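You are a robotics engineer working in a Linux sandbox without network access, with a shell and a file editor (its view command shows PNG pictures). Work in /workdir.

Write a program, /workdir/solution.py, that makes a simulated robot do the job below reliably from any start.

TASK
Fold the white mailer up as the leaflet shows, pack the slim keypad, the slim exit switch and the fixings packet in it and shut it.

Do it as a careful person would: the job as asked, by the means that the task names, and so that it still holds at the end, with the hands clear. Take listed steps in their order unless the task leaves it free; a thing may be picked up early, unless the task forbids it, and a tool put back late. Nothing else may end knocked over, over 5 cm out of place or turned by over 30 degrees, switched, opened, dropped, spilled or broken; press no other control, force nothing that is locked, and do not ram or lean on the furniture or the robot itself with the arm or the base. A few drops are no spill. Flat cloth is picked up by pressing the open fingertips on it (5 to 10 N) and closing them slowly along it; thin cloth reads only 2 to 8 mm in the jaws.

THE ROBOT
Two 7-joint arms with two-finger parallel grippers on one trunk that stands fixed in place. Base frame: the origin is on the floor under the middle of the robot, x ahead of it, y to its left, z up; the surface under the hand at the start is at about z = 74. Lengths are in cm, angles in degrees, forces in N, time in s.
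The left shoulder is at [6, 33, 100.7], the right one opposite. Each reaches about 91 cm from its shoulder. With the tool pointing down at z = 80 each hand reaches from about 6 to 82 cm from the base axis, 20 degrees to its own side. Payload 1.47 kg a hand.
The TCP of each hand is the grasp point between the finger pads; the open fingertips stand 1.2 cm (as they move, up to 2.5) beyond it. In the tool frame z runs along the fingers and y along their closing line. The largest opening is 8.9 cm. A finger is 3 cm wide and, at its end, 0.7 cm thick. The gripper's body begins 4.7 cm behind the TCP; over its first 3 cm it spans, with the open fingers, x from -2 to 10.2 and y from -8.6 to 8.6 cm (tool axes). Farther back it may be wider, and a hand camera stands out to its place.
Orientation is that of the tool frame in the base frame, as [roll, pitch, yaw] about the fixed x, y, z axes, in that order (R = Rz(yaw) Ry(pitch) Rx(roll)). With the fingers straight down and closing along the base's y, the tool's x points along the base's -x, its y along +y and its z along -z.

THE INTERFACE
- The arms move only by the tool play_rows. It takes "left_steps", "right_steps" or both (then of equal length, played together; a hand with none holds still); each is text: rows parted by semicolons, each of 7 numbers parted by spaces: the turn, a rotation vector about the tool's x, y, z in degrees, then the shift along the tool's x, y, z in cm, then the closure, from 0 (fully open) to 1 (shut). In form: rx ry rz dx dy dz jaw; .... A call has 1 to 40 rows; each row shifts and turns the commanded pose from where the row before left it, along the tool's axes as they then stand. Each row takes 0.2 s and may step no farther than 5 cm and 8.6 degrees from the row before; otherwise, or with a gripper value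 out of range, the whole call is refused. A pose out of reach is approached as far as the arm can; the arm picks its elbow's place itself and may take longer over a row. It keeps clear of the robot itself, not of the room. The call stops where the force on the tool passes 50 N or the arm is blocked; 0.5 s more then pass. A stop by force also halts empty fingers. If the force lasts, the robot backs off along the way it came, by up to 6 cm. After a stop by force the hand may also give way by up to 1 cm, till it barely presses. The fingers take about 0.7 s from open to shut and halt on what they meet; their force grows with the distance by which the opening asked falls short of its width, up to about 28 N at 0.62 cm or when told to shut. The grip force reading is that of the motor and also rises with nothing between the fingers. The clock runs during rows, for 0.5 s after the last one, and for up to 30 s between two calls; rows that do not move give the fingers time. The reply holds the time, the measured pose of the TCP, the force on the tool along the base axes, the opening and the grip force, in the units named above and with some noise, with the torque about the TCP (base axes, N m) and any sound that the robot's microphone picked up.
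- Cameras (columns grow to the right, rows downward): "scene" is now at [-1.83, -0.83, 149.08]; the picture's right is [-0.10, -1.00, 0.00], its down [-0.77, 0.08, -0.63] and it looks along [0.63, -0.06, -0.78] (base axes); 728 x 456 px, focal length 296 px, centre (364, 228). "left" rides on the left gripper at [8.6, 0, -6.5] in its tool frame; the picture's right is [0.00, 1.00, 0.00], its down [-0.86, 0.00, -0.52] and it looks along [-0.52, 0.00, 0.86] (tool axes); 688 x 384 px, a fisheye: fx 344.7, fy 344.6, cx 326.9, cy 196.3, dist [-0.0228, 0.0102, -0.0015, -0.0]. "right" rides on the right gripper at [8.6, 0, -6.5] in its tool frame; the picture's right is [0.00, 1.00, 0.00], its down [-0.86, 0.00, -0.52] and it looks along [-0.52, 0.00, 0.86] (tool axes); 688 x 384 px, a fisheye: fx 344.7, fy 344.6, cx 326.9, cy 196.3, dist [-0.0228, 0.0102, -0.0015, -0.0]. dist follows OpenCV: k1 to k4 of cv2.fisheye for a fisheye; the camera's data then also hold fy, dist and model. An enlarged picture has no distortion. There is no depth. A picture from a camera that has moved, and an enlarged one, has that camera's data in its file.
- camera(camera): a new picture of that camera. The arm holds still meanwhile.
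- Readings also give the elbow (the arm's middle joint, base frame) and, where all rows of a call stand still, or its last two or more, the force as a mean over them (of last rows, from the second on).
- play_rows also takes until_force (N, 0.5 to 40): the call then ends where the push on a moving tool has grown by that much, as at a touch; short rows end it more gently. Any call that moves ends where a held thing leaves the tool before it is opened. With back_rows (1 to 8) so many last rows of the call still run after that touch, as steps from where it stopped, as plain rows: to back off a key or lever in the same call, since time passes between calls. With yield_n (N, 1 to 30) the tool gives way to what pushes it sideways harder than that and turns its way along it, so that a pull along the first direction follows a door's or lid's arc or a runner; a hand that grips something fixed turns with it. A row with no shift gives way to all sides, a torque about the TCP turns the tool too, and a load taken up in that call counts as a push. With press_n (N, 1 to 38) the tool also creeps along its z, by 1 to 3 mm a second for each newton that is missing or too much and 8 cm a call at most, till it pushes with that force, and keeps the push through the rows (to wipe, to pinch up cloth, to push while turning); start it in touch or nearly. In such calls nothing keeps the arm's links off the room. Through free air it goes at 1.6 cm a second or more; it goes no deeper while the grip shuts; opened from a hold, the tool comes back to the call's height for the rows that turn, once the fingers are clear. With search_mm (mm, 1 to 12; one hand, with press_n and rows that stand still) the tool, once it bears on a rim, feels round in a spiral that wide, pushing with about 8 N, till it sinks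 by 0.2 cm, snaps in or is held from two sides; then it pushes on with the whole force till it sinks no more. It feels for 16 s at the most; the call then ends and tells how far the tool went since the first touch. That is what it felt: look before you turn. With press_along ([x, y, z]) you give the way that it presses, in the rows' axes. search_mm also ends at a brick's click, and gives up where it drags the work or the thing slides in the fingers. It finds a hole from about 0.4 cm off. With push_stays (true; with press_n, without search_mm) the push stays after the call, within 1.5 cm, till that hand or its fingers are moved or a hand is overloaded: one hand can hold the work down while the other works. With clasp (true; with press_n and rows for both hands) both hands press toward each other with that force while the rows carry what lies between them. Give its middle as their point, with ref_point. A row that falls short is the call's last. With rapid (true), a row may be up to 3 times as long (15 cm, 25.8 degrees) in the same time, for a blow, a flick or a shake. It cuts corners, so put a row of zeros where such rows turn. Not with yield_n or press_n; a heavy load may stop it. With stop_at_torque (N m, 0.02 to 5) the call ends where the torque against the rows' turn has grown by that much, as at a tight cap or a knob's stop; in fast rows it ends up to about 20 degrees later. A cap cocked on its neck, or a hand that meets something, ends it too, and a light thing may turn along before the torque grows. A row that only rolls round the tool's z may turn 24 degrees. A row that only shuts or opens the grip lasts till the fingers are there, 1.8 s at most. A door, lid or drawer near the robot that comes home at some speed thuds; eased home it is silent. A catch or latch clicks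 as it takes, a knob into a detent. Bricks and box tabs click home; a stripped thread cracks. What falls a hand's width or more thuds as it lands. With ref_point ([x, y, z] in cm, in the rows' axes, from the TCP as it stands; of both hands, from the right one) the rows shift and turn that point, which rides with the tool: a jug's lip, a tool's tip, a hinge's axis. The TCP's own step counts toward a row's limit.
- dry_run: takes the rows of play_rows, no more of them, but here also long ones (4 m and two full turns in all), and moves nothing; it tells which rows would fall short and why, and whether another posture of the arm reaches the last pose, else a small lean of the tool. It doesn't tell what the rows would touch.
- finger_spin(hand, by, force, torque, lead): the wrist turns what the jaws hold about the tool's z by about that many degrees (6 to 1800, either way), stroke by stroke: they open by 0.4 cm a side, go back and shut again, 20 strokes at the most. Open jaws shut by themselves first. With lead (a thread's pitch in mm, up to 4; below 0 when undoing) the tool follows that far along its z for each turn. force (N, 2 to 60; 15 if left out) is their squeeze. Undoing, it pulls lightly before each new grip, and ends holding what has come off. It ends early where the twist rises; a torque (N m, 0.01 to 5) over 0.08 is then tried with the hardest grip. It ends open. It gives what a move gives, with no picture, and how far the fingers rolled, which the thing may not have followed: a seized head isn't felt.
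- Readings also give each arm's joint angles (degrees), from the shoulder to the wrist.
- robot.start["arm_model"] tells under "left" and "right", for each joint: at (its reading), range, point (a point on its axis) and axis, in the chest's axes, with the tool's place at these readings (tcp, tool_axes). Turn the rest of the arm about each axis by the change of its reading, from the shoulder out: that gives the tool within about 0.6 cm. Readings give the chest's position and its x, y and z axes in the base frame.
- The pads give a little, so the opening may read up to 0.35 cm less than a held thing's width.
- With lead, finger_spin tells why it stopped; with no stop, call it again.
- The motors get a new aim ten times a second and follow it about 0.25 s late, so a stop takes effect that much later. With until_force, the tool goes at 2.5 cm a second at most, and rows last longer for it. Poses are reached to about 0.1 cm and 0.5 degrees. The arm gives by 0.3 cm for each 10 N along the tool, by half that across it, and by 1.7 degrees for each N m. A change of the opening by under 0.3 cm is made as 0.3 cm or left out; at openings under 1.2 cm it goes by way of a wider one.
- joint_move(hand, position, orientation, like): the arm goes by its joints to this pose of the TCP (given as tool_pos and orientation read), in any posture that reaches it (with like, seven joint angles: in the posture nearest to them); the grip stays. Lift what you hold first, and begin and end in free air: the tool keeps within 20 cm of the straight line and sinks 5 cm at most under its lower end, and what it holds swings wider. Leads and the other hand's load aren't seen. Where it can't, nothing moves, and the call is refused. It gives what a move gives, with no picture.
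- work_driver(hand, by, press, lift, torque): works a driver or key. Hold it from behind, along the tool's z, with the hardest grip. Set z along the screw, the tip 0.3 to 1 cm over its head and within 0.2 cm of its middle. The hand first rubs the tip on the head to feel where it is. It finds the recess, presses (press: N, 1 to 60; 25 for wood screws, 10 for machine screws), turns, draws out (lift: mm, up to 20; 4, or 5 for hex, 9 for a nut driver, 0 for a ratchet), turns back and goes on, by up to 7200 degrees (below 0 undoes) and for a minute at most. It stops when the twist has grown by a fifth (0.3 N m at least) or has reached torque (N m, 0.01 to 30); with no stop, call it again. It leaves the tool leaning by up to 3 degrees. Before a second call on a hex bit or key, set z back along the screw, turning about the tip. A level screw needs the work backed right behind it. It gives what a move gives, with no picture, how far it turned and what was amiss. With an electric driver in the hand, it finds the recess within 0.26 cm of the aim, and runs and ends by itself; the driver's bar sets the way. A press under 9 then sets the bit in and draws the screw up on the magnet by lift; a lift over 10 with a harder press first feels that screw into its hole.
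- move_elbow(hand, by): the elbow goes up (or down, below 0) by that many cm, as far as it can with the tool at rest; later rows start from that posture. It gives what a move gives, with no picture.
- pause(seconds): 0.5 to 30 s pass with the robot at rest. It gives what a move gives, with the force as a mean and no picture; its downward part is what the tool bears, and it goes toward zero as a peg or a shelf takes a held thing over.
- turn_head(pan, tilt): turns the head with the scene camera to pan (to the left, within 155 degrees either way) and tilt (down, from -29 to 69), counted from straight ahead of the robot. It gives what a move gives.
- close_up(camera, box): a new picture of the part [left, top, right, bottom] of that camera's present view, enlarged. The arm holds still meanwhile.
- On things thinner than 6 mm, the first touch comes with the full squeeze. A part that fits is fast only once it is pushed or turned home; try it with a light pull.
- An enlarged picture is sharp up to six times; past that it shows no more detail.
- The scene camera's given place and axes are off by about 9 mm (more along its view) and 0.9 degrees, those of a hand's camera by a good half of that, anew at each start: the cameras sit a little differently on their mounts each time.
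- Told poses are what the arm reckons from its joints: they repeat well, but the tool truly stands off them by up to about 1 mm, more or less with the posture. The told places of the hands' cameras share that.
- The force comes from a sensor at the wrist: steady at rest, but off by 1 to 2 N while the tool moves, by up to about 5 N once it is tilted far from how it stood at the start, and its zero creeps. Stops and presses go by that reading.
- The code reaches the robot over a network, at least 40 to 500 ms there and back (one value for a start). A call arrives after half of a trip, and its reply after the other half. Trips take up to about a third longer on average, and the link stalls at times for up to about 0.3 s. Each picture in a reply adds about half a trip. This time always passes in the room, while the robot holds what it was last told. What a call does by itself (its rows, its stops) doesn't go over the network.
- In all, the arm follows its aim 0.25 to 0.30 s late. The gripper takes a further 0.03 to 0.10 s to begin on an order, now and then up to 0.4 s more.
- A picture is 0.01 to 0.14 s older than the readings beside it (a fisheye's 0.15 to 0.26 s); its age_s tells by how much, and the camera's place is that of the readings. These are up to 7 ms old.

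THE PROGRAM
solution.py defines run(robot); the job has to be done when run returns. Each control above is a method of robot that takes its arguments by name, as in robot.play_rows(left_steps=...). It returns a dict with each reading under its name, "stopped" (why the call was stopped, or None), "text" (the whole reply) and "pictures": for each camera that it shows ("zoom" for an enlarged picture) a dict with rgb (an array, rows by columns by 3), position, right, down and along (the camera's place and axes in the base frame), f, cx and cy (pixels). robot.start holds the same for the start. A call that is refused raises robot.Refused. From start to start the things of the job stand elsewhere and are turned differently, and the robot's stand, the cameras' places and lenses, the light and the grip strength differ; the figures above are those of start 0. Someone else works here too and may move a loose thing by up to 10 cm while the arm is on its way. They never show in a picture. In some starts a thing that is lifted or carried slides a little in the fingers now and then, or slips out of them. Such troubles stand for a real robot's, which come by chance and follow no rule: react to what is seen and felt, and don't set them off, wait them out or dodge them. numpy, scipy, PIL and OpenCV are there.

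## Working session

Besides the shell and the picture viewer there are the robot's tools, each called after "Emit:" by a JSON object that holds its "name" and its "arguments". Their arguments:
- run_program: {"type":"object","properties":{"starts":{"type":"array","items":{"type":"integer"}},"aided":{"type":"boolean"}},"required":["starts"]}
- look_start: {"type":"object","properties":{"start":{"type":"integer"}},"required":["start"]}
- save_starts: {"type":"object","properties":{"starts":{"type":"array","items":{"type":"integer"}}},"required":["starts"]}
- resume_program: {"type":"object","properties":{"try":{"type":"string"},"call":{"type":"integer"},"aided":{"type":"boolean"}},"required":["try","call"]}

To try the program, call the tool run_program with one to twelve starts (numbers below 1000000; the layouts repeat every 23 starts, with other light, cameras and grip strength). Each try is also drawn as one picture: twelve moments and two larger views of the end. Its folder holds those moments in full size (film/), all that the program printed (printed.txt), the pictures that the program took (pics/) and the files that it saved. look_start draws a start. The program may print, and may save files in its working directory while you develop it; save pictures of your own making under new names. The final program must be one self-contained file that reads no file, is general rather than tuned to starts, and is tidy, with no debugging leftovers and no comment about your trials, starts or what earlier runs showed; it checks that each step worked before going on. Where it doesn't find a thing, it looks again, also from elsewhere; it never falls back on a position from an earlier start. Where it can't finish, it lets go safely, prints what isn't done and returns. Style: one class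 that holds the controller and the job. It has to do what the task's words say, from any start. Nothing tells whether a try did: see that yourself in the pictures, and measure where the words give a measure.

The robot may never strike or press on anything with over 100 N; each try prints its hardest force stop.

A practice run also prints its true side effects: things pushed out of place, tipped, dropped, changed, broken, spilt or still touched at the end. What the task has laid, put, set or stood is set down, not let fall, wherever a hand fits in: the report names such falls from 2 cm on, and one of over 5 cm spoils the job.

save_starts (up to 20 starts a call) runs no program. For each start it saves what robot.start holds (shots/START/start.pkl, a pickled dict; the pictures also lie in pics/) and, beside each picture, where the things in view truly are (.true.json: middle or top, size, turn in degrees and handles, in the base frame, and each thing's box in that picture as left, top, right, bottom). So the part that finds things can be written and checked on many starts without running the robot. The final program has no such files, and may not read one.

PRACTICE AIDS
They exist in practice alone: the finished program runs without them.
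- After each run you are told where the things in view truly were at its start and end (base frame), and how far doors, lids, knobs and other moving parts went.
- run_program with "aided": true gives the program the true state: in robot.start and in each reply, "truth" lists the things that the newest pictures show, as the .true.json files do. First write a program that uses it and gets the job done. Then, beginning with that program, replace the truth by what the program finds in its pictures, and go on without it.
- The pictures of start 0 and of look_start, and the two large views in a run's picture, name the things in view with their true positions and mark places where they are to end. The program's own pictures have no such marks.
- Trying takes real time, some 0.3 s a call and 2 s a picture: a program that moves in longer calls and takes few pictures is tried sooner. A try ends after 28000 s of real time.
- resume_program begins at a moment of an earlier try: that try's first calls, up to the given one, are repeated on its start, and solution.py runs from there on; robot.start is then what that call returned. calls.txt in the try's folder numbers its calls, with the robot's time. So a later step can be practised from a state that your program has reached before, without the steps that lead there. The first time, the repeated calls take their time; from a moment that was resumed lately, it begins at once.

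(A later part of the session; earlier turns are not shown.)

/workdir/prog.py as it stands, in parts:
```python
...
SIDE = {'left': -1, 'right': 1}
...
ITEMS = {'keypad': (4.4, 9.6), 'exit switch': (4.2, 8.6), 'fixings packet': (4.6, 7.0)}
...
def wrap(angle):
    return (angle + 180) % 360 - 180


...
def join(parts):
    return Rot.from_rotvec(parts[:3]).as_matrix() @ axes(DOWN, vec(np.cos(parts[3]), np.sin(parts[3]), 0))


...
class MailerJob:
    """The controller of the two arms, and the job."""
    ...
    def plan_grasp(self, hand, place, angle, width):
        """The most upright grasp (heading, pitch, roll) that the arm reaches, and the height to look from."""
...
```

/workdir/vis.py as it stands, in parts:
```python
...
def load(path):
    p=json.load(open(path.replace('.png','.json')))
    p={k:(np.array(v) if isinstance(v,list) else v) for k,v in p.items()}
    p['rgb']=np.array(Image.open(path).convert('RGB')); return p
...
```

```bash
cd /workdir; sed -n 420,885p prog.py
```

```text
    def table_view(self, picture, height):
        """A plan of the table, with the mask `top` of its surface."""
        view = plan_view(picture, self.fixes['scene'], (15, -75), (105, 80), height, 0.35)
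        count, labels, stats, _ = cv2.connectedComponentsWithStats(cv2.morphologyEx(view['lit_wood'], cv2.MORPH_OPEN, np.ones((5, 5))).astype(np.uint8))
        large = np.isin(labels, [i for i in range(1, count) if stats[i, cv2.CC_STAT_AREA] * 0.35 ** 2 > 250])
        if not large.any():
            raise Setback('the table is not in view')
        hull = cv2.convexHull(np.argwhere(large).astype(np.int32))[:, 0]
        return dict(view, top=filled(large.shape, [hull]))

    def table_picture(self):
        self.aside('left', 'right')
        return self.zoom([(x, y, TABLE) for x in (24, 102) for y in (-66, 66)])

    def find_item(self, picture, name):
        view = self.table_view(picture, 0.8)
        return match_item(view, name, range(0, 180, 6), cv2.erode(view['top'], np.ones((5, 5))))

    def survey_blank(self, picture):
        """Finds the flat mailer, and its place at the table's front edge, where the front wall overhangs."""
        guess = match_blank(plan_view(picture, self.fixes['scene'], (15, -60), (105, 65), 0.2, 0.5))
        self.pose, self.fixes, found = align('scene', picture, BLANK_EDGES, guess, self.fixes, () if self.calibrated else ['scene'])
        if len(found[0]) < 0.5 * len(BLANK_EDGES):
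            raise Setback('the mailer is not seen clearly')
        view = self.table_view(picture, 0)
        near = abs(view['grid'][0, :, 1] - BENCH_Y) < 20
        self.bench = vec(np.median(view['grid'][view['top'][:, near].argmax(0), 0, 0]) + 7.2, BENCH_Y, -90)
        return view, found

    def calibrate(self):
        """Finds the mounting errors of the three cameras from views of the flat mailer."""
        picture = self.table_picture()
        views = [('scene', picture, self.survey_blank(picture)[1])]
        for hand, side in SIDE.items():
            for u, v, heading in ((9, -6, 180), (-7, -6, 180), (12, 6, -75 * side)):
                self.move(hand, over_table(placed((u * side, v, 0), self.pose), 23, heading, OPEN))
                picture = self.hand_picture(hand)
                middle = placed((*PIVOT, 0), self.pose)
                guess = match_blank(plan_view(picture, self.fixes[hand], middle - 36, middle + 36, 0.2, 0.5))
                views.append((hand, picture, align(hand, picture, BLANK_EDGES, guess, self.fixes, [hand])[2]))
            self.aside(hand)
        pose, fixes = adjust(views, self.pose, self.fixes, list(self.fixes))
        for camera, picture, found in views:
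            if len(found[0]) < 100 or np.median(abs(misses(picture, fixes[camera], found, pose))) > 0.15:
                raise Setback('the views of the mailer disagree')
        self.pose, self.fixes, self.calibrated = pose, fixes, True

    def measure(self):
        """Follows the mailer by the edges that the scene camera sees of it; False if they are too few."""
        points = self.edges[:, 0]
        corners = [(u, v, z) for u in (points[:, 0].min() - 3, points[:, 0].max() + 3) for v, z in ((points[:, 1].min() - 3, 0), (points[:, 1].max() + 3, 5))]
        pose, _, (edges, *_) = align('scene', self.zoom(placed(corners, self.pose)), self.edges, self.pose, self.fixes)
        point, run = edges[:, 0], edges[:, 2]
        grip = np.c_[run[:, 1], -run[:, 0], -np.sum(run[:, :2] * point[:, :2], 1) / 10]
        if np.linalg.eigvalsh(grip.T @ grip)[0] < 4:
            return False
        self.pose = pose
        return True

    # ------------------------------------------------------------ the three things

    def plan_grasp(self, hand, place, angle, width):
        """The most upright grasp (heading, pitch, roll) that the arm reaches, and the height to look from."""
        middle = 150 * SIDE[hand]
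        square = min((angle, angle + 180), key=lambda a: abs(wrap(a - middle)))
        tilts = sorted(((pitch - 8 + 3 * abs(roll) + abs(skew), turn + skew, pitch, roll) for turn in (square, square + 180)
                        for pitch in range(8, 33, 4) for roll in (0, -5, 5, -10, 10) for skew in (0, -12, 12, -24, 24)), key=lambda t: t[0])
        for _, heading, pitch, roll in tilts:
            if abs(wrap(heading - middle)) < 115 and stretch(hand, over_table(place, 9, heading, width, pitch, roll)) < 1:
                return heading, pitch, roll
        raise Setback('a thing lies out of reach')

    def grasp_height(self, name, pitch, roll):
        return 0.25 + 1.5 * sind(pitch) + (ITEMS[name][0] / 2 + 2) * abs(sind(roll))

    def pick(self, name):
        """Takes a thing by its long sides; gives the hand and the grasp's tilt."""
        width = ITEMS[name][0]
        seen = self.find_item(self.table_picture(), name)
        if not seen:
            raise Setback('the %s is not in view' % name)
        hand = 'left' if seen[0][1] > BENCH_Y + 5 else 'right'
        for _ in range(4):
            heading, *tilt = self.plan_grasp(hand, *seen, width)
            self.transfer({hand: over_table(seen[0], 9, heading, width + 3, *tilt)}, 12)
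            view = plan_view(self.hand_picture(hand), self.fixes[hand], seen[0] - 16, seen[0] + 16, 0.8, 0.14, last_row=262)
            aimed, seen = seen, match_item(view, name, range(0, 180, 2))
            if not seen:
                raise Setback('the %s is not where it was seen' % name)
            if np.linalg.norm(seen[0] - aimed[0]) < 2.5 and abs(sind(seen[1] - aimed[1])) < 0.35:
                break
        heading, *tilt = self.plan_grasp(hand, *seen, width)
        point, frame, _ = over_table(seen[0], self.grasp_height(name, *tilt), heading, width, *tilt)
        self.move(hand, (point + 4 * Z, frame, width + 3), (point + 2.5 * Z, frame, width + 3))
        if self.move(hand, (point, frame, width + 3), step=0.5, until_force=5):
            raise Setback('the fingers came down on the %s' % name)
        self.move(hand, *[(point, frame, width - 0.25)] * 5)
        if abs(self.opening(hand) - width) > 0.4 or self.now[hand + '_grasp_force'] < 6:
            raise Setback('the %s is not in the fingers' % name)
        self.carrier = hand
        self.shift(hand, 3 * Z, step=1)
        return hand, tilt

    def set_down(self, hand, name, waypoint, clearance):
        """Lowers a held thing from a little above a waypoint until it rests, and lets it go."""
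        self.move(hand, self.moved(waypoint, 0.7 * Z), step=1.0)
        self.touch(hand, 1.6)
        self.carrier = None
        self.move(hand, *[self.here(hand, width=ITEMS[name][0] + clearance)] * 3, self.here(hand, 3 * Z, ITEMS[name][0] + clearance), step=1)

    def room(self, view):
        """For each cell of a plan, its distance from all that the mailer and the hands will sweep."""
        areas = [OUTLINE @ turn_z(self.pose[2])[:2, :2].T + self.pose[:2] + t * self.pivot_error() for t in np.linspace(0, 1, 8)]
        areas += [(rectangle(*size) + (0, v)) @ turn_z(-90)[:2, :2].T + self.bench[:2] for size, v in (((51, 56), 13), ((71, 10), 0))]
        swept = filled(view['top'].shape, [(area - view['grid'][0, 0]) / view['cell'] for area in areas])
        return cv2.distanceTransform(1 - swept, cv2.DIST_L2, 5) * view['cell']

    def clear_table(self):
        """Sets aside one thing that lies in the way or far off; False if there is none."""
        picture = self.table_picture()
        view, _ = self.survey_blank(picture)
        room, grid = self.room(view), view['grid']
        for name in ITEMS:
            seen = self.find_item(picture, name)
            if not seen:
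                raise Setback('the %s is not in view' % name)
            hand = 'left' if seen[0][1] > BENCH_Y + 5 else 'right'
            away = np.linalg.norm(grid - seen[0], axis=-1)
            reach = np.linalg.norm(grid - (6, -33 * SIDE[hand]), axis=-1)
            if room.flat[away.argmin()] > 4.5 and reach.flat[away.argmin()] < 68:
                continue
            bare = cv2.morphologyEx(np.maximum(view['wood'], away < 6).astype(np.uint8), cv2.MORPH_CLOSE, np.ones((3, 3))) * view['top']
            free = cv2.distanceTransform(bare, cv2.DIST_L2, 5) * view['cell']
            merit = np.minimum(np.minimum(free, room), 7.5) - 0.01 * away - 100 * ((reach > 65) | ((grid[..., 1] - BENCH_Y) * SIDE[hand] > 0))
            spot = grid[np.unravel_index(merit.argmax(), merit.shape)]
            hand, tilt = self.pick(name)
            goal = over_table(spot, self.grasp_height(name, *tilt), 180, self.width[hand], *tilt)
            self.move(hand, self.moved(goal, 3 * Z), step=3)
            self.set_down(hand, name, goal, 2)
            return True
        return False

    def pack(self, name, u):
        hand, tilt = self.pick(name)
        side, width = SIDE[hand], self.width[hand]

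        def spot(u, v, rise):
            return over_table(placed((u, v, 0), self.pose), self.grasp_height(name, *tilt) + rise, self.pose[2] - 90, width, *tilt)
        self.move(hand, spot(30 * side, 0.3, 3), spot(20 * side, 0.3, 3), step=3)
        self.measure()
        self.move(hand, spot(20 * side, 0.3, 7.2), spot(u, 0.3, 7.2), spot(u, 0.3, 7.2), step=2.5)
        if self.move(hand, spot(u, 0.3, 1.2), step=0.5, until_force=5):
            raise Setback('the %s does not go in' % name)
        self.set_down(hand, name, spot(u, 0.3, 0.2), 0.8)
        return hand

    def spread(self, hand):
        """Parts the two things in the box with the backs of the fingers, to make room for the third."""
        def spot(height, width):
            return self.at((0, 0.3, height), lean(V, 8), -V, width)
        self.move(hand, spot(3.5, 0), spot(3.5, 0), spot(3.5, 0), spot(0.9, 0), step=1)
        self.move(hand, *[spot(0.9, width) for width in np.linspace(0.4, 5.6, 14)], spot(0.9, 5.6), spot(0.9, 4.5), spot(3.5, 4.5))

    # ------------------------------------------------------------ bringing the blank to the table's edge

    def pivot_error(self):
        return (placed((*PIVOT, 0), self.bench) - placed((*PIVOT, 0), self.pose))[:2]

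    def slide_blank(self):
        """One stroke of sliding and turning the blank under the fingertips; False if it lies in place."""
        self.survey_blank(self.table_picture())
        shift, turn = self.pivot_error(), wrap(self.bench[2] - self.pose[2])
        if np.linalg.norm(shift) < 1.3 and abs(turn) < 3:
            return False
        pivot, turn = placed((*PIVOT, 0), self.pose)[:2], np.clip(turn, -64, 64)

        def fingers(hand, centre, angle, radius=13):
            return over_table(centre - SIDE[hand] * radius * turn_z(angle)[:2, 1], 1.0, 180 + angle / 2, 6)
        strokes = {hand: [fingers(hand, pivot, -turn / 2)] + [fingers(hand, pivot + shift, a) for a in np.linspace(-turn, turn, 9) / 2] for hand in SIDE}
        if max(stretch(hand, self.moved(strokes[hand][0], 5 * Z)) for hand in SIDE) > 1:
            hand = 'left' if pivot[1] > 0 else 'right'
            strokes = {hand: [fingers(hand, centre, 0, 0) for centre in (pivot, pivot + shift)]}
        self.transfer({hand: stroke[0] for hand, stroke in strokes.items()}, 6)
        for hand in strokes:
            self.touch(hand)
        self.move_both({hand: [self.here(hand)] * 3 for hand in strokes}, press_n=12)
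        self.move_both({hand: [(vec(*point[:2], self.tool(hand)[0][2]), *rest) for point, *rest in stroke[1:]] for hand, stroke in strokes.items()},
                       step=0.8, press_n=12)
        self.move_both({hand: [self.here(hand, 4 * Z)] for hand in strokes})
        return True

    # ------------------------------------------------------------ folding

    def hold(self, hand, point, z, x, width=OPEN, force=32, height=5):
        """Presses the fingertips on a flat part of the mailer and leaves them so."""
        self.transfer({hand: self.at((*point, 1.0), z, x, width)}, height)
        self.touch(hand)
        self.press(hand, force, push_stays=True)
        self.measure()

    def swing(self, hand, out, length, start, end, force):
        """Takes the edge of a panel along its arc, pressing it towards its crease."""
        arc = [self.here(hand, (out * (cosd(a) - cosd(start)) + Z * (sind(a) - sind(start))) * length) for a in np.linspace(start, end, 4)[1:]]
        slope = start / 2 + end / 4
        self.move(hand, *arc, step=0.3, press_n=force, press_along=self.along(hand, -out * cosd(slope) - Z * sind(slope)))

    def lift_edge(self, hand, crease, out, length, x, force, height, dwell):
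        """Raises the free edge of a panel that lies on the table, on the pad of one open finger."""
        outside = self.at(vec(*crease, 0.7) + out * (length + 0.8), lean(-out, 3), x, OPEN, out)
        self.transfer({hand: outside}, height)
        self.touch(hand, force=2.5)
        self.press(hand, force - 1, -out, rows=10)
        self.swing(hand, out, length, 0, 20, force)
        self.swing(hand, out, length, 20, 46, force)
        self.wait(dwell)
        self.shift(hand, out * 2.2 - Z * 1.2, step=1.0)
        return outside

    def raise_back(self):
        """Stands the tuck flap up, pinches it and leads the lid and the back wall over the base and back."""
        def carry(angle):
            return self.at(vec(5.5, 6.15, 3.3) + (V * cosd(angle) + Z * sind(angle)) * (18.1 + 0.1 * sind(angle)), DOWN, U)
        self.transfer({'right': self.at((8, 24, 4), DOWN, U, OPEN)}, 12)
        self.hold('left', (-2, 12.5), lean(U, 12), -U)
        self.move('right', self.lift_edge('right', (5.5, 24.23), V, 5.5, U, 11, 2, 0.5), step=1.0)
        self.press('right', 7, -V, rows=8)
        self.swing('right', V, 5.5, 25, 45, 8)
        self.swing('right', V, 5.5, 45, 62, 8)
        self.move('right', self.at((5.5, 24.33, 3.6), DOWN, U, OPEN, V), step=0.5)
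        self.move('right', *[self.at((5.5, 24.33, 3.3), DOWN, U, width, V) for width in np.linspace(OPEN, 0, 10)], carry(0), carry(0))
        self.edges = np.r_[SIDE_EDGES, FRONT_EDGES]
        self.hold('left', (-18.7, 0), lean(U, 10), -U, height=3)
        self.move('right', *[carry(angle) for angle in (*range(6, 137, 10), 143)], step=1.5)
        self.wait(20)
        self.move('right', *[carry(angle) for angle in range(135, 84, -10)], step=1.5)
        self.move('right', *[self.here('right', width=5)] * 3, self.here('right', 5 * Z, 5))

    def raise_front(self):
        """Takes the overhanging front wall from below and leads it over the base and back."""
        def spot(angle):
            tilt = 22 * np.clip((130 - angle) / 60, 0, 1)
            z, radial = lean(V, tilt), -V * cosd(angle) + Z * sind(angle)
            if angle < 90 - tilt:
                edge = radial * 6.05 + z * np.interp(angle, (-12, 50), (3.0, 1.2))
            else:
                edge = radial * np.interp(angle, (70, 130), (4.85, 4.5))
            edge = edge + vec(-6, -6.15, 0.1) - 0.1 * (V * sind(angle) + Z * cosd(angle))
            return self.at(edge - 1.5 * (V * cosd(tilt) + Z * sind(tilt)), z, -V)
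        self.transfer({'left': self.at((-18, -6, 10), DOWN, -V)}, 8)
        self.move('right', self.at((24, 8, 26), DOWN, U, 7), self.at((24, -4, 14), DOWN, -V, 7))
        self.measure()
        self.hold('right', (8.5, 2), DOWN, -V, 7, height=8)
        self.move('left', self.at((-8, -15, 8), lean(V, 15), -V), self.moved(spot(-12), 5 * Z - 1.5 * V), self.moved(spot(-12), -1.5 * V))
        self.move('left', *[spot(angle) for angle in (-12, -4, 4, 12, 20, *range(30, 131, 10), 139)], step=0.6, turn=3)
        self.wait(20)
        self.move('left', *[spot(angle) for angle in range(130, 54, -15)], step=0.8, turn=4)
        self.shift('left', (0, -1.5, 6))
        self.edges = np.r_[SIDE_EDGES, FOOT_EDGES]

    def fold_ear(self, hand, end):
        """Sweeps in the ear of the back wall (end +1) or of the front wall (end -1) on the hand's side."""
        out = U * SIDE[hand]

        def spot(angle, gap=0.0):
            radial, push = out * cosd(angle) - V * end * sind(angle), -out * sind(angle) - V * end * cosd(angle)
            if end > 0:
                outward = np.interp(angle, (0, 25, 60, 90, 140), (50, 48, 28, 16, 14))
                forward = np.interp(angle, (0, 25, 60, 150), (-3, 0, 14, 18))
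            else:
                outward = np.interp(angle, (0, 60, 100, 150), (0, 14, 16, 14))
                forward = np.interp(angle, (0, 60, 130), (12, 5, -9))
            radius = np.interp(angle, (0, 60, 90, 135), (4.3 if end > 0 else 3.6, 3.6, 4.2, 5.3))
            z = unit(DOWN - out * np.tan(np.radians(outward)) + V * np.tan(np.radians(forward)))
            return self.pushing(out * 10 + vec(0, 6.3 * end, 1.6) + radial * radius, push, z, gap)
        self.measure()
        start = spot(0, 1.8)
        if end > 0:
            self.move(hand, self.at(out * 20 + (0, -3, 10), lean(-out, 30), -V), self.moved(start, out * 5 + (0, -3, 3)),
                      self.moved(start, out * 5 + 2 * Z), start)
        else:
            self.transfer({hand: start}, 8)
        self.move(hand, *[spot(angle) for angle in (*range(0, 121, 15), 133, 145)], step=0.7, turn=4)
        self.wait(8)
        self.shift(hand, -2.8 * end * V, step=0.5)
        self.shift(hand, out + 8 * Z)

    def pushing(self, point, direction, z, gap=0.0):
        """A waypoint with the side of the shut fingertips against a point of a panel."""
        frame = axes(z, -V)
        return self.at(point - direction * (1.5 * abs(frame[:, 0] @ direction) + 0.55 * abs(frame[:, 1] @ direction) + 0.1 + gap), z, -V)

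    def raise_side(self, hand):
        """Lifts the edge of a side, slips a finger under it and stands it up."""
        out = U * SIDE[hand]

        def scoop(u, height):
            return self.at(out * u + Z * height, lean(-out, 50), -V, OPEN, out)
        self.measure()
        self.lift_edge(hand, out[:2] * 16.77, out, 6.3, -V, 8, 8, 3)
        self.move(hand, self.at(out * 24.3 + Z * 3, lean(-out, 5), -V, OPEN, out), scoop(24.3, 2), scoop(24, 0.72), step=1.5)
        self.move(hand, scoop(20.5, 0.72), step=0.6)
        self.move(hand, *[scoop(10.4 + (10.1 - a / 100) * cosd(a), 0.3 + (10.1 - a / 100) * sind(a)) for a in (10, 20, 30, 45, 60, 75, 92)], step=0.8)
        self.wait(5)
        self.move(hand, scoop(18, 7), scoop(25, 6), step=1.5)

    def clamp_ears(self, hand):
        """Pinches both ears of a side and draws them down, which squares the front and back walls and holds the box."""
        def spot(width):
            return self.at((10 * SIDE[hand], 0, 1.6), DOWN, -V, width)
        self.shift(hand, 2 * Z, step=1.5)
        self.move(hand, spot(4), spot(2), *[spot(0)] * 4)
        self.touch(hand, force=8)
        self.press(hand, 25, rows=10, push_stays=True)

    def roll_side(self, hand):
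        """Rolls a standing side over the ears, squeezes it flat and presses its tabs into the base."""
        out = U * SIDE[hand]

        def lead(u, height, tilt=45, width=2.8):
            return self.at(out * u + Z * height, lean(-out, tilt), -V, width, -out)

        def roll(angle):
            radius, tilt = np.interp(angle, (0, 100, 122), (1.55, 2.55, 4.7)), np.interp(angle, (70, 122), (45, 0))
            return lead(10.32 - radius * sind(angle), 6.3 + radius * cosd(angle), tilt, max(2.8, (0.3 + radius * sind(angle)) / cosd(tilt)))

        def pinch(width):
            return self.at(out * 10.48 + Z * 0.7, DOWN, -V, width, out)

        def astride(height, width):
            return self.at(out * 10 + Z * height, DOWN, -V, width)
        self.move(hand, lead(24, 6.5), lead(17, 6.5), step=2)
        self.move(hand, lead(13, 7.4), lead(11.2, 7.7), step=1)
        self.move(hand, *[roll(angle) for angle in (10, 25, 45, 60, 75, 90, 100, 110, 122)], step=0.3, turn=4)
        self.move(hand, pinch(4.2), step=0.4)
        self.move(hand, *[pinch(width) for width in np.linspace(4.2, 1.3, 11)], pinch(1.3), pinch(1.3))
        self.move(hand, *[astride(0.6, 0.85)] * 6, *[astride(0.6, 0.3)] * 6)
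        self.move(hand, *[astride(0.6, 1.1)] * 6, *[astride(0.6, 1.5)] * 6, *[astride(1, 4)] * 3, astride(9, 4), astride(9, 0), astride(7.2, 0))
        self.touch(hand, force=4)
        self.press(hand, 12, rows=6)
        self.press(hand, 25, rows=6)
        self.shift(hand, 2 * Z)

    def hold_wall(self, hand):
        """Grips a finished side wall and presses the box down by it."""
        def spot(height, width):
            return self.at((10 * SIDE[hand], 0, height), DOWN, -V, width)
        self.move(hand, spot(8.5, 4), spot(3, 4), spot(0.9, 4), step=2)
        self.move(hand, spot(0.9, 2), *[spot(0.9, 0.3)] * 3)
        self.touch(hand)
        self.press(hand, 28, push_stays=True)

    def let_go(self, hand):
        self.move(hand, *[self.here(hand, 0.5 * Z, 4)] * 3, self.at((10 * SIDE[hand], 0, 9), DOWN, -V, 4))

    def hold_rim(self, hand):
        """Presses the box down by the top of a side wall, leaning out of the lid's way."""
        out = U * SIDE[hand]
        self.move(hand, *[self.at(out * u + (0, -1.8, height), lean(-out, 26), out, 6) for u, height in ((24, 14), (12, 8.3), (11.1, 6.8))], step=3)
        self.touch(hand)
        self.press(hand, 25, push_stays=True)
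        self.measure()

    def fold_wing(self, hand):
        out = U * SIDE[hand]
        z = lean(-out, 55)

        def spot(angle, gap=0.0):
            radial, push = out * cosd(angle) - V * sind(angle), -out * sind(angle) - V * cosd(angle)
            return self.pushing(out * 9.22 + (0, 6.25, 11.2) + radial * np.interp(angle, (0, 60, 90, 140), (4.2, 3.3, 3.9, 5.2)), push, z, gap)
        self.move(hand, self.at(out * 22 + (0, 0, 14), lean(-out, 30), -V), self.at(out * 19 + (0, 9.5, 12), z, -V), spot(0, 1.6))
        self.move(hand, *[spot(angle) for angle in range(0, 151, 15)], step=0.7)
        self.wait(6)
        self.move(hand, *[spot(angle) for angle in range(135, 59, -15)], self.at(out * 18 + 14 * Z, lean(-out, 30), -V), step=1.2)

    def fold_flap(self):
        """Pinches the tuck flap and folds it well over while the lid leans back."""
        def grip(lid, flap, width=0.0, radius=3.3):
            return self.at(vec(-2.5, 6.15, 6.2) + 12 * ray(lid) + radius * ray(lid + flap), -ray(lid + flap), U, width)
        self.move('right', self.at((18, 2, 26), DOWN, U, 6), grip(0, 0, 6, 7.5), grip(0, 0, 6))
        self.move('right', *[grip(0, 0, width) for width in (5, 4, 3, 2, 1, 0, 0, 0)])
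        self.move('right', *[grip(*a) for a in ((-10, 10), (-20, 25), (-30, 45), (-40, 65), (-50, 85), (-55, 105), (-60, 120), (-60, 140))], step=1.5, turn=5)
        self.wait(15)
        self.move('right', grip(-50, 120), grip(-40, 100), grip(-30, 84), step=1.5, turn=5)
        self.move('right', *[grip(-30, 84, 3)] * 3, grip(-30, 84, 3, 9))

    def shut_lid(self):
        """The rear finger brings the lid down while the front finger steers the flap in behind the front wall."""
        def spot(lid, back, width=OPEN):
            return self.at(vec(2.8, 6.15, 6.2) + (12 - back) * ray(lid) + 0.1 * ray(lid - 90) + V * back * max(0, -sind(lid)), DOWN, U, width, V)

        def steer(lid, back, flap):
            return spot(lid, back, back * sind(lid) + max(0.45, 0.1 + back * cosd(lid) * np.tan(np.radians(180 - lid - flap))))
        self.move('right', self.at((2.8, 2, 25), lean(V, 30), U, OPEN), self.moved(spot(-32, 2), 2 * V + 7.5 * Z), self.moved(spot(-32, 2), 2 * V))
        self.move('right', *[spot(*a) for a in ((-32, 2), (-15, 2), (0, 2), (15, 2.4), (30, 3.2), (45, 4.7), (55, 6))], step=1.0)
        self.move('right', *[steer(*a) for a in ((55, 6, 90), (55, 6, 100), (55, 6, 106), (60, 6.5, 107), (64, 7, 107), (68, 7, 107), (74, 7, 107))], step=0.3)
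        self.move('right', spot(79, 6, 7.2), spot(84, 4, 7.2), spot(88, 1.6, 7.2), step=0.5)
        self.press('right', 7, rows=8)
        self.shift('right', 4 * Z, step=0.5)

    # ------------------------------------------------------------ the job

    def prepare(self):
        self.settle_posture('left', 'right')
        for _ in range(14):
            if self.clear_table() or self.slide_blank():
                continue
            if self.calibrated:
                return
            self.calibrate()
        raise Setback('the mailer does not come to its place')

    def fold_walls(self):
        self.settle_posture('left', 'right')
        self.raise_back()
        self.raise_front()

    def fold_ears(self):
        self.fold_ear('left', 1)
        self.fold_ear('left', -1)
        self.hold('left', (-9.5, 0), DOWN, -V, 5, height=8)
        self.move('right', self.here('right', 2 * Z), self.at((10, 0, 10), DOWN, -V, 7), self.at((20, -3, 10), DOWN, -V))
        self.fold_ear('right', 1)
        self.fold_ear('right', -1)

    def fold_sides(self):
        self.raise_side('right')
        self.edges = np.r_[SIDE_EDGES[SIDE_EDGES[:, 0, 0] < 0], FOOT_EDGES]
        self.clamp_ears('left')
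        self.measure()
        self.roll_side('right')
        self.hold_wall('right')
        self.let_go('left')
        self.raise_side('left')
        self.edges = np.r_[RIM_EDGES[RIM_EDGES[:, 0, 0] > 0], FOOT_EDGES]
        self.measure()
        self.roll_side('left')
        self.let_go('right')
        self.edges = np.r_[RIM_EDGES, FOOT_EDGES]

    def pack_all(self):
        self.aside('left', 'right')
        self.measure()
        self.pack('keypad', -3.3)
        self.spread(self.pack('exit switch', 3.3))
        self.pack('fixings packet', 0)

    def close(self):
        self.aside('left', 'right')
        self.measure()
        self.hold_rim('right')
        self.fold_wing('left')
        self.hold_rim('left')
        self.move('right', self.here('right', 2 * Z), self.at((24, -1.8, 14), lean(-U, 26), U, 6))
        self.fold_wing('right')
        self.fold_flap()
        self.measure()
        self.shut_lid()
        self.aside('left', 'right')

    def run(self):
        for stage in (self.prepare, self.fold_walls, self.fold_ears, self.fold_sides, self.pack_all, self.close):
            stage()


def run(robot):
    MailerJob(robot).run()
```

```bash
cd /workdir; cat dev.py; ls runs/039_start23 runs/039_start23/pics; cat sheet.py
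```

```text
"""Development wrapper: logs every call against the truth."""
import sys,pickle,traceback,os,time,hashlib
import numpy as np
import prog
from prog import *
np.set_printoptions(suppress=True,precision=2,linewidth=200)
LOC={'white mailer':(0,0),'left inner wall':(-20.08,0),'right inner wall':(20.08,0),'left outer wall':(-13.37,0),'right outer wall':(13.37,0),'left wall top':(-16.77,0),'right wall top':(16.77,0)}
def short(n): return ''.join(w[0] for w in n.split()).upper()
class Spy:
    def __init__(s,robot,dev): s.r=robot; s.dev=dev; s.start=robot.start; s.Refused=robot.Refused; s.n=0
    def __getattr__(s,name):
        f=getattr(s.r,name)
        def call(**k):
            s.n+=1
            r=f(**k); s.dev.saw(name,k,r); return r
        return call
class Dev(MailerJob):
    def __init__(s,robot,state=None):
        s.T={}; s.logf=open('log.txt','w'); s.last=''; s.pics=[]; s.base=0
        s.note(robot.start)
        super().__init__(Spy(robot,s) if 'pictures' in robot.start and 'scene' in robot.start['pictures'] else s.fake(robot))
        if state: s.restore(*state)
    def fake(s,robot):
        spy=Spy(robot,s); spy.start=dict(robot.start,pictures=robot.camera(camera='scene')['pictures']); return spy
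    KEEP=('width','fixes','pose','edges','calibrated','carrier','clicks','bench')
    def restore(s,run,call):
        S=pickle.load(open('/workdir/runs/%s/states.pkl'%run,'rb')); s.__dict__.update(S[call]); s.base=call
        for h in SIDE:
            if abs(s.width[h]-s.opening(h))>0.7: s.width[h]=min(s.opening(h),OPEN)
    def note(s,r):
        s.fresh={t['name'].replace('white mailer ',''):t for t in r.get('truth') or []}; s.T.update(s.fresh)
    def true_pose(s):
        T=s.fresh
        if 'white mailer' not in T: return None
        m=T['white mailer']; c=vec(*m['centre'][:2]); est=[]
        for a,b in (('left outer wall','right outer wall'),('left wall top','right wall top'),('left inner wall','right inner wall')):
            if a in T and b in T:
                d=vec(*T[b]['centre'][:2])-T[a]['centre'][:2]; est.append((np.degrees(np.arctan2(d[1],d[0])),np.linalg.norm(d)**2))
        y=m['yaw']+(np.average([wrap(e[0]-m['yaw']) for e in est],weights=[e[1] for e in est]) if est else 0)
        return vec(*c,y)
    def log(s,*a): print(*a,file=s.logf,flush=True)
    def where(s):
        fr=[f for f in traceback.extract_stack() if f.filename.endswith('prog.py') and f.name not in ('run','move','move_both','shift','take','<dictcomp>','attempt','<lambda>')]
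        return '/'.join(f.name for f in fr[-2:])+':%d'%(fr[-1].lineno if fr else 0)
    def saw(s,name,k,r):
        s.note(r)
        if not hasattr(s,'now'): return
        n=s.base+s.robot.n
        if 'left_tool_pos' not in r:
            if name in('close_up','camera'): s.pics.append((n,s.where(),list(r['pictures'].values())[0],s.true_pose(),s.pose.copy(),dict(s.fixes),s.edges))
            return
        s.now=r
        hands=[h for h in SIDE if h+'_steps' in k or k.get('hand')==h] or list(SIDE)
        f=lambda v,d=1:' '.join('%.*f'%(d,x) for x in v)
        tp=s.true_pose(); keep=s.pose
        if tp is not None: s.pose=tp
        line=' '.join('%s[%s] F[%s] w%.2f g%.0f'%(h[0].upper(),f(s.tip(h)),f(s.force(h)),s.opening(h),r[h+'_grasp_force']) for h in hands); s.pose=keep
        ang=' '.join('%s=%.0f'%(short(m),x['now']) for m,x in sorted(s.fresh.items()) if 'now' in x and abs(x['now'])>2 and abs(x['now']-90)>2.5)
        extra=[l[:150] for l in r['text'].split('\n') if l.startswith('heard') or 'out of reach' in l]
        if r['stopped'] and 'as much as was asked' not in r['stopped']: extra.append('STOP '+r['stopped'][:90])
        q=' q'+' '.join(f(r[h+'_joint angles'],0) for h in hands)
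        s.log(n,'t%.0f'%r['time_s'],s.where(),line,'M',f(tp) if tp is not None else '',ang,*extra,'|',q)
        s.pending=n
    def snapshot(s):
        if not hasattr(s,'states'): s.states={}
        s.states[s.base+s.robot.n]={k:(v.copy() if hasattr(v,'copy') else v) for k,v in s.__dict__.items() if k in s.KEEP}
    def move_both(s,*a,**k):
        try: return super().move_both(*a,**k)
        finally: s.snapshot()
    def wait(s,t): super().wait(t); s.snapshot()
    def report(s,tag,ok=True):
        tp=s.true_pose()
        if tp is not None:
            e=(s.pose-tp)[:2]@turn_z(tp[2])[:2,:2]
            s.log('   SEE',s.where(),tag,'' if ok else 'FAILED','err u %.2f v %.2f yaw %.1f'%(*e,wrap(s.pose[2]-tp[2])))
    def measure(s):
        ok=super().measure(); s.report('measure',ok); return ok
    def survey_blank(s,p):
        r=super().survey_blank(p); s.report('survey bench %s'%s.bench); return r
    def calibrate(s):
        super().calibrate(); s.report('calibrated %s'%s.fixes)
    def finish(s):
        pickle.dump(getattr(s,'states',{}),open('states.pkl','wb')); pickle.dump(s.pics,open('pics.pkl','wb'))
def drive(robot,body,state=None):
    d=Dev(robot,state)
    try: body(d)
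    except Exception as e:
        print('FAILED',repr(e)[:200],' < '.join('%s:%d'%(f.name,f.lineno) for f in traceback.extract_tb(e.__traceback__)[::-1][:6]))
    finally: d.finish()
runs/039_start23:
calls.txt
film
film.png
log.txt
pics
pics.pkl
printed.txt
solution.py
states.pkl

runs/039_start23/pics:
000_left.json
000_left.png
000_right.json
000_right.png
000_scene.json
000_scene.png
008_zoom.json
008_zoom.png
011_zoom.json
011_zoom.png
015_right.json
015_right.png
import sys,glob
from PIL import Image, ImageDraw
def sheet(files,out,cols=2,scale=1.0):
    ims=[Image.open(f).convert('RGB') for f in files]
    ims=[im.resize((int(im.width*scale),int(im.height*scale)),Image.LANCZOS) for im in ims]
    w=max(i.width for i in ims);h=max(i.height for i in ims)
    rows=(len(ims)+cols-1)//cols
    W=Image.new('RGB',(w*cols,h*rows))
    for i,im in enumerate(ims):
        ImageDraw.Draw(im).text((4,4),'/'.join(files[i].split('/')[-3::2]),fill=(255,255,0))
        W.paste(im,((i%cols)*w,(i//cols)*h))
    W.save(out)
if __name__=='__main__':
    run=sys.argv[1]
    d=sorted(glob.glob(f'/workdir/runs/{run}*'))[-1] if run!='last' else sorted(glob.glob('/workdir/runs/*'),key=lambda p:int(p.split('/')[-1].split('_')[0]))[-1]
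    fs=[f for f in sorted(glob.glob(d+'/pics/*.png')) if not f.split('/')[-1].startswith('000')]
    sl=sys.argv[2] if len(sys.argv)>2 else ':'
    fs=eval(f'fs[{sl}]')
    print([f.split('/')[-1] for f in fs])
    sheet(fs,'/workdir/pics/s.png',int(sys.argv[3]) if len(sys.argv)>3 else 2,float(sys.argv[4]) if len(sys.argv)>4 else 1.0)
```

```bash
cd /workdir; tail -5 runs/039_start23/calls.txt | cut -c1-400; grep -n "grasp\|width" job.py | head -40; cat runs/039_start23/printed.txt | tail; ls runs | tail -5
```

```text
10 26.4 s pause
11 26.5 s camera
12 28.3 s play_rows
13 29.9 s play_rows
14 31.6 s play_rows
22:        self.show('grip ' + name, hand); print(self.now[hand + '_grasp_force'])
26:        self.transfer(hand, (p, R, self.width[hand]), 4)
28:        self.move(hand, *[self.here(hand, width=w + 1.5)] * 3, self.here(hand, (0, 0, 6), w + 1.5))
52:    def hold(self, hand, point, z, x, width=FULL, force=25, height=5):
53:        self.transfer(hand, self.at((*point, 1.0), z, x, width), height)
95:        self.move('right', *[self.here('right', width=5)] * 3, self.here('right', (0, 0, 5), 5))
172:        def lead(u, height, tilt, width): return self.at(out * u + Z * height, lean(-out, tilt), -V, width, -out)
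183:        def pinch(width, height): return self.at(out * 10.48 + Z * height, DOWN, -V, width, out)
186:        self.show('pinch %.1f' % self.now[hand + '_grasp_force'], hand); self.ang()
189:            self.show('w %.1f' % self.now[hand + '_grasp_force'], hand); self.ang()
192:            self.show('w %.1f' % self.now[hand + '_grasp_force'], hand); self.ang()
250:        def grip(lid, flap, width=0.0, r=3.3):
251:            return self.at(hinge + 12 * ray(lid) + r * ray(lid + flap), -ray(lid + flap), U, width)
265:        def spot(lid, back, width=FULL, gap=0.0, rise=0.0):
267:            return self.at(point, DOWN, U, width, V)
FAILED Setback('the exit switch is not in the fingers') pick:518 < clear_table:555 < prepare:824 < run:881 < <lambda>:3 < drive:86
038_start12
038_start16
038_start5
038_start9
039_start23
```

View /workdir/runs/039_start23/pics/015_right.png

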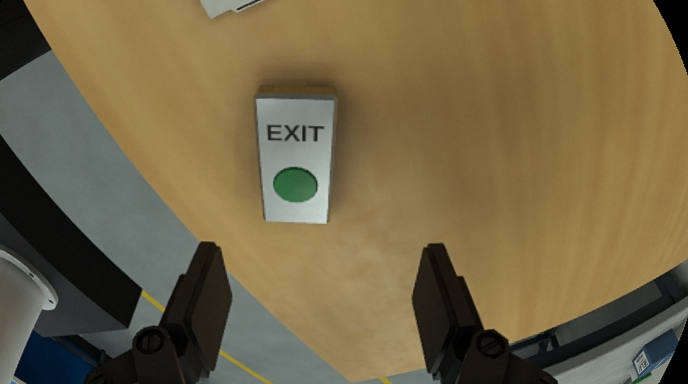

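```bash
cd /workdir; sed -n 8,32p job.py; sed -i 's/(point, frame, width - 0.25)/(point, frame, width - 0.5)/' prog.py; cat solution.py
```

```text
def ray(a): return Z * cosd(a) - V * sind(a)

class Job(Core):
    def item(self, name):
        t = self.truth[name]
        return vec(*t['centre'][:2]), t['yaw']
    def pick(self, hand, name, headings):
        c, yaw = self.item(name)
        w = ITEMS[name][0]
        heading = min((yaw + 90, yaw - 90), key=lambda a: abs(wrap(a - headings)))
        p, R, _ = self.upright((*c, 0.35), heading, w)
        self.transfer(hand, (p, R, w + 2.6), 8)
        self.move(hand, *[(p, R, w - 0.25)] * 4)
        self.show('grip ' + name, hand); print(self.now[hand + '_grasp_force'])
    def place(self, hand, name, c, heading):
        w = ITEMS[name][0]
        p, R, _ = self.upright((*c, 0.9), heading, w)
        self.transfer(hand, (p, R, self.width[hand]), 4)
        self.touch(hand, (0, 0, -1.2))
        self.move(hand, *[self.here(hand, width=w + 1.5)] * 3, self.here(hand, (0, 0, 6), w + 1.5))

    def drag(self, points, centre, yaw, force=12):
        """points: hand -> (u, v)"""
        y0 = np.degrees(np.arctan2(self.M[1, 0], self.M[0, 0])); dy = wrap(yaw - y0)
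import sys; sys.path.insert(0,'/workdir')
from dev import *
def run(robot): drive(robot,lambda d:d.run())
```

Emit:
{"name": "run_program", "arguments": {"starts": [23], "aided": true}}

```text
start 23: the program ran to its end; ended at 54 s after 24 calls; force stops 0; side effects: none; picture: runs/040_start23/film.png
truly, at the start (base frame, cm): white mailer middle [54.0, -1.3, 74.1], turned -93.0 degrees; slim keypad middle [58.5, 37.0, 74.8], turned 156.0 degrees; white mailer inside top [54.4, -1.4, 74.3], turned -93.0 degrees; slim exit switch middle [47.3, -33.1, 74.8], turned -26.0 degrees; fixings packet middle [67.3, -23.6, 74.8], turned -59.0 degrees; white mailer left front ear middle [45.7, 11.9, 74.1], turned to -0.0 degrees (shut 90.0, open 0.0); white mailer left outer wall middle [54.8, 12.0, 74.1], turned to 0.0 degrees (shut 90.0, open 0.0); white mailer left wall top middle [55.0, 15.4, 74.1], turned to 0.0 degrees (shut 90.0, open 0.0); white mailer left inner wall middle [55.2, 18.7, 74.1], turned to 0.0 degrees (shut 90.0, open 0.0); white mailer front wall middle [44.8, -0.8, 74.1], turned to 0.0 degrees (shut 90.0, open 0.0); white mailer left back ear middle [63.8, 10.8, 74.1], turned to 0.0 degrees (shut 90.0, open 0.0); white mailer right front ear middle [44.2, -13.5, 74.1], turned to -0.0 degrees (shut 90.0, open 0.0); white mailer right inner wall middle [52.8, -21.4, 74.1], turned to 0.0 degrees (shut 90.0, open 0.0); white mailer right wall top middle [53.0, -18.1, 74.1], turned to 0.0 degrees (shut 90.0, open 0.0); white mailer back wall middle [63.2, -1.9, 74.1], turned to -0.0 degrees (shut 90.0, open 0.0); white mailer right outer wall middle [53.2, -14.7, 74.1], turned to 0.0 degrees (shut 90.0, open 0.0)
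truly, at the end (base frame, cm): white mailer middle [54.0, -1.3, 74.1], turned -93.0 degrees; slim keypad middle [58.5, 37.0, 74.8], turned 156.0 degrees; white mailer inside top [54.4, -1.4, 74.3], turned -93.0 degrees; slim exit switch middle [56.8, -40.4, 74.8], turned 90.0 degrees; fixings packet middle [67.3, -23.6, 74.8], turned -59.0 degrees; white mailer right back ear middle [62.3, -14.6, 74.1], turned to 0.0 degrees (shut 90.0, open 0.0); white mailer right lid wing middle [71.6, -13.9, 74.1], turned to 0.0 degrees (shut 90.0, open 0.0); white mailer right inner wall middle [52.8, -21.4, 74.1], turned to 0.0 degrees (shut 90.0, open 0.0); white mailer right wall top middle [53.0, -18.1, 74.1], turned to 0.0 degrees (shut 90.0, open 0.0); white mailer right outer wall middle [53.2, -14.7, 74.1], turned to 0.0 degrees (shut 90.0, open 0.0); white mailer lid middle [72.2, -2.4, 74.1], turned to -0.0 degrees (shut 90.0, open 0.0); white mailer back wall middle [63.2, -1.9, 74.1], turned to -0.0 degrees (shut 90.0, open 0.0); white mailer tuck flap middle [80.8, -2.9, 74.1], turned to -0.0 degrees (shut 90.0, open 0.0); white mailer right front ear middle [44.2, -13.5, 74.1], turned to -0.0 degrees (shut 90.0, open 0.0); white mailer front wall middle [44.8, -0.8, 74.1], turned to 0.0 degrees (shut 90.0, open 0.0); white mailer left lid wing middle [73.0, 9.0, 74.1], turned to 0.0 degrees (shut 90.0, open 0.0)
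truly, parts that move: white mailer left front ear turns from 90 (shut) to 0 (open) degrees: -0 at the start, -0 to -0 on the way, -0 at the end; white mailer left outer wall turns from 90 (shut) to 0 (open) degrees: 0 at the start, 0 to 0 on the way, 0 at the end; white mailer left wall top turns from 90 (shut) to 0 (open) degrees: 0 at the start, 0 to 0 on the way, 0 at the end; white mailer left inner wall turns from 90 (shut) to 0 (open) degrees: 0 at the start, 0 to 0 on the way, 0 at the end; white mailer front wall turns from 90 (shut) to 0 (open) degrees: 0 at the start, 0 to 0 on the way, 0 at the end; white mailer left back ear turns from 90 (shut) to 0 (open) degrees: 0 at the start, 0 to 0 on the way, 0 at the end; white mailer right front ear turns from 90 (shut) to 0 (open) degrees: -0 at the start, -0 to -0 on the way, -0 at the end; white mailer right inner wall turns from 90 (shut) to 0 (open) degrees: 0 at the start, 0 to 0 on the way, 0 at the end
FAILED Setback('a pose is out of reach') move_both:353 < move_both:68 < transfer:395 < pick:504 < clear_table:555 < prepare:824
```

```bash
cd /workdir; tail -12 runs/040_start23/log.txt; cat kin.py
```

```text
12 t28 clear_table/pick:513 R[32.1 -5.2 3.5] F[0.0 0.0 0.6] w7.32 g0 M 54.0 -1.3 -93.0  |  q-67 29 70 134 -47 50 -29
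13 t30 clear_table/pick:514 R[32.3 -5.2 1.1] F[0.1 0.2 -0.1] w7.32 g0 M 54.0 -1.3 -93.0  |  q-62 31 64 134 -51 48 -26
14 t32 clear_table/pick:516 R[32.2 -5.3 0.5] F[-0.1 0.3 0.4] w4.20 g22 M 54.0 -1.3 -93.0  |  q-62 31 65 134 -51 47 -26
15 t33 clear_table/pick:520 R[32.2 -5.3 3.4] F[-0.2 0.2 -1.1] w4.20 g21 M 54.0 -1.3 -93.0  |  q-68 28 72 134 -46 51 -29
16 t37 prepare/clear_table:557 R[38.8 5.1 3.6] F[-0.5 0.3 -0.7] w4.20 g22 M 54.0 -1.3 -93.0  |  q-76 54 75 121 -68 55 -145
17 t39 clear_table/set_down:525 R[38.8 5.0 1.2] F[-0.2 0.4 -0.5] w4.20 g22 M 54.0 -1.3 -93.0  |  q-75 56 72 121 -72 53 -143
18 t40 set_down/touch:371 R[38.9 5.0 0.4] F[-0.3 0.5 0.6] w4.20 g21 M 54.0 -1.3 -93.0  |  q-75 56 71 121 -73 53 -143
19 t42 clear_table/set_down:528 R[38.8 5.0 3.8] F[-0.3 0.3 0.2] w6.24 g0 M 54.0 -1.3 -93.0  |  q-77 54 75 121 -68 55 -145
20 t46 aside/transfer:395 L[-52.2 -22.8 25.0] F[0.2 -0.2 0.0] w8.88 g0 R[51.8 -17.4 24.9] F[-0.2 0.5 0.4] w8.88 g0 M 54.0 -1.3 -93.0  |  q-123 75 127 131 -54 106 -162 -132 64 126 132 -47 95 -170
   SEE prepare/clear_table:540 survey bench [ 44.25  -7.   -90.  ]  err u 0.36 v 1.57 yaw -0.5
22 t50 aside/transfer:395 L[-52.2 -22.8 25.0] F[0.3 -0.2 -0.1] w8.88 g0 R[51.7 -17.3 25.0] F[-0.3 0.5 0.2] w8.88 g0 M 54.0 -1.3 -93.0  |  q-123 75 127 131 -54 106 -162 -132 64 126 132 -47 95 -169
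24 t54 pick/transfer:395 R[22.4 14.7 12.9] F[-0.0 0.5 0.2] w7.64 g0 M 54.0 -1.3 -93.0  right hand out of reach, approached as far as the arm can: row 13 (row 13: joint 7 at its end (1 is at the shoulder); short by 1.1 cm and 2.0 degrees) |  q-44 90 106 89 -91 99 -175
import numpy as np, pickle
from scipy.spatial.transform import Rotation as Rot
def rod(a,t):
    K=np.array([[0,-a[2],a[1]],[a[2],0,-a[0]],[-a[1],a[0],0]])
    return np.eye(3)+np.sin(t)*K+(1-np.cos(t))*K@K
class Arm:
    def __init__(s,m,chest=(0,0,100.7)):
        s.at=np.array(m['at']);s.rng=np.array(m['range']);s.pt=np.array(m['point'])+chest
        s.ax=np.array(m['axis']);s.ax/=np.linalg.norm(s.ax,axis=1)[:,None]
        s.tcp=np.array(m['tcp'])+chest;s.R0=Rot.from_matrix(np.array(m['tool_axes']).T).as_matrix()
    def fk(s,q):
        R=np.eye(3);t=np.zeros(3);pts=[];axs=[]
        for i in range(7):
            pts.append(R@s.pt[i]+t);axs.append(R@s.ax[i])
            Q=rod(s.ax[i],np.radians(q[i]-s.at[i]))
            t=R@(s.pt[i]-Q@s.pt[i])+t;R=R@Q
        return R@s.tcp+t,R@s.R0,np.array(pts),np.array(axs)
    def ik(s,p,R,q,it=60,center=0.0):
        q=np.array(q,float);mid=s.rng.mean(1);half=(s.rng[:,1]-s.rng[:,0])/2
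        for k in range(it):
            t,Rt,pts,axs=s.fk(q)
            e=np.r_[p-t,20*Rot.from_matrix(R@Rt.T).as_rotvec()]
            J=np.vstack([np.cross(axs,t-pts).T,20*axs.T])
            Jp=J.T@np.linalg.inv(J@J.T+0.5*np.eye(6))
            dq=np.degrees(Jp@e)
            if center and k<it-10:
                g=-center*((q-mid)/half)**5*10
                dq+=g-Jp@(J@g)
            m=np.abs(dq).max()
            if m>15:dq*=15/m
            q=np.clip(q+dq,s.rng[:,0]+1,s.rng[:,1]-1)
            if not center and np.linalg.norm(e)<0.01:break
        t,Rt,_,_=s.fk(q)
        return q,np.linalg.norm(np.r_[p-t,20*Rot.from_matrix(R@Rt.T).as_rotvec()])
def arms():
    d=pickle.load(open('/workdir/shots/0/start.pkl','rb'))
    return {h:Arm(d['arm_model'][h]) for h in ('left','right')}
if __name__=='__main__':
    A=arms();np.set_printoptions(precision=2,suppress=True)
    for h in A:
        t,R,p,a=A[h].fk(np.zeros(7));print(h,t,'\n',R,'\n',np.c_[p,a])
    print(A['right'].fk([168.3, -56.2, -125.8, 62.4, -25.2, 105.7, -143.4])[::2])
```

```bash
cd /workdir; python3 - <<'E'
import re
s=open('prog.py').read()
s=s.replace("if abs(wrap(heading - middle)) < 115 and stretch","if abs(wrap(heading - 85 * SIDE[hand])) < 110 and stretch")
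open('prog.py','w').write(s)
E
cat > t_grasp.py <<'E'
import json,glob,numpy as np
from prog import *
J=MailerJob.__new__(MailerJob)
for st in range(23):
    T=json.load(open(glob.glob(f'shots/{st}/pics/*scene*.true.json')[0]))
    T=T if isinstance(T,list) else T.get('things',T)
    out=[]
    for t in T:
        for n in ITEMS:
            if t['name'].endswith(n):
                p=np.array(t['centre'][:2]); h='left' if p[1]>-2 else 'right'
                try: g=J.plan_grasp(h,p,t['yaw']+90,ITEMS[n][0]); g='%4.0f %2d %3d sk%3.0f'%(wrap(g[0]),g[1],g[2],(g[0]-t['yaw']-90+90)%180-90)
                except Setback: g='NONE'
                out.append('%s %s(%3.0f,%3.0f) d%2.0f %s'%(n[:3],h[0],*p,np.linalg.norm(p-(6,-33*SIDE[h])),g))
    print(st,' | '.join(out))
E
python3 t_grasp.py
```

```text
0 key l( 58, 37) d53 -114  8   0 sk  0 | exi r( 47,-33) d41   64  8   0 sk  0 | fix r( 67,-24) d62   31  8   0 sk  0
1 key l( 66, 33) d60  -28  8   0 sk  0 | exi r( 47,-32) d41  150  8   0 sk  0 | fix r( 58,-37) d52   70  8   0 sk  0
2 key l( 62, 49) d58 -169  8   0 sk  0 | exi r( 80,-14) d76  162 20   0 sk  0 | fix r( 53,-27) d48   31  8   0 sk  0
3 key l( 56, 40) d51  -37  8   0 sk  0 | exi r( 51,-29) d45  165  8   0 sk  0 | fix r( 65,-26) d60   95  8   0 sk  0
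4 key l( 65, 33) d59  -49  8   0 sk  0 | exi r( 54,-43) d49  170  8   0 sk  0 | fix r( 69,-34) d63   73  8   0 sk  0
5 key l( 52, 30) d46  -60  8   0 sk  0 | exi r( 81,-24) d75  127 28   0 sk  0 | fix r( 65,-25) d60   86  8   0 sk  0
6 key l( 56, 28) d50  -77  8   0 sk  0 | exi r( 51,-37) d45   29  8   0 sk  0 | fix r( 77,-32) d71  104  8  -5 sk  0
7 key l( 55, 40) d50  -52  8   0 sk  0 | exi r( 57,-19) d53   63  8   0 sk  0 | fix r( 72,-18) d68   57  8  -5 sk  0
8 key l( 58, 45) d53  -70  8   0 sk  0 | exi r( 74,-21) d69   79  8  -5 sk  0 | fix r( 73,-31) d67   66  8   0 sk  0
9 key l( 57, 53) d55  -69  8   0 sk  0 | exi r( 56,-31) d51   88  8   0 sk  0 | fix r( 59,-15) d56 -166  8   0 sk  0
10 key l( 68, 25) d63 -133  8   0 sk  0 | exi r( 45,-36) d39   32  8   0 sk  0 | fix r( 76,-26) d70  172  8   0 sk  0
11 key l( 65, 29) d59  -41  8   0 sk  0 | exi r( 63,-28) d58   25  8   0 sk  0 | fix r( 67,-19) d62 -174  8   0 sk  0
12 key l( 57, 48) d53 -178  8   0 sk  0 | exi r( 44,-22) d40   71  8   0 sk  0 | fix r( 53,-29) d47   73  8   0 sk  0
13 key l( 67, 39) d61  -81  8   0 sk  0 | exi r( 53,-28) d47   57  8   0 sk  0 | fix r( 76,-24) d71 -173  8   0 sk  0
14 key l( 55, 27) d49  -50  8   0 sk  0 | exi r( 45,-38) d40  130  8   0 sk  0 | fix r( 87,-22) d82 -168 28   0 sk-24
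15 key l( 69, 36) d63 -122  8   0 sk  0 | exi r( 68,-32) d62  142  8   0 sk  0 | fix r( 54,-37) d48  157  8   0 sk  0
16 key l( 54, 33) d48  -23  8   0 sk  0 | exi r( 68,-34) d62  134  8   0 sk  0 | fix r( 53,-31) d47  107  8   0 sk  0
17 key l( 58, 43) d53 -115  8   0 sk  0 | exi r( 51,-24) d46   46  8   0 sk  0 | fix r( 80, -8) d78  151 28   0 sk  0
18 key l( 58, 37) d53  -80  8   0 sk  0 | exi r( 59,-20) d55   93  8   0 sk  0 | fix r( 71,-25) d66   93  8   0 sk  0
19 key l( 72, 46) d67 -167  8   0 sk  0 | exi r( 65,-23) d60  172  8   0 sk  0 | fix r( 51,-36) d45   91  8   0 sk  0
20 key l( 54, 35) d48  173  8   0 sk  0 | exi r( 60,-38) d54  100  8   0 sk  0 | fix r( 70,-21) d65  102  8   0 sk  0
21 key l( 72, 41) d67  -91  8   0 sk  0 | exi r( 70,-30) d64   18  8   0 sk  0 | fix r( 50,-35) d44   29  8   0 sk  0
22 key l( 64, 37) d59  -49  8   0 sk  0 | exi r( 62,-34) d56   21  8   0 sk  0 | fix r( 59,-24) d54   83  8   0 sk  0
```

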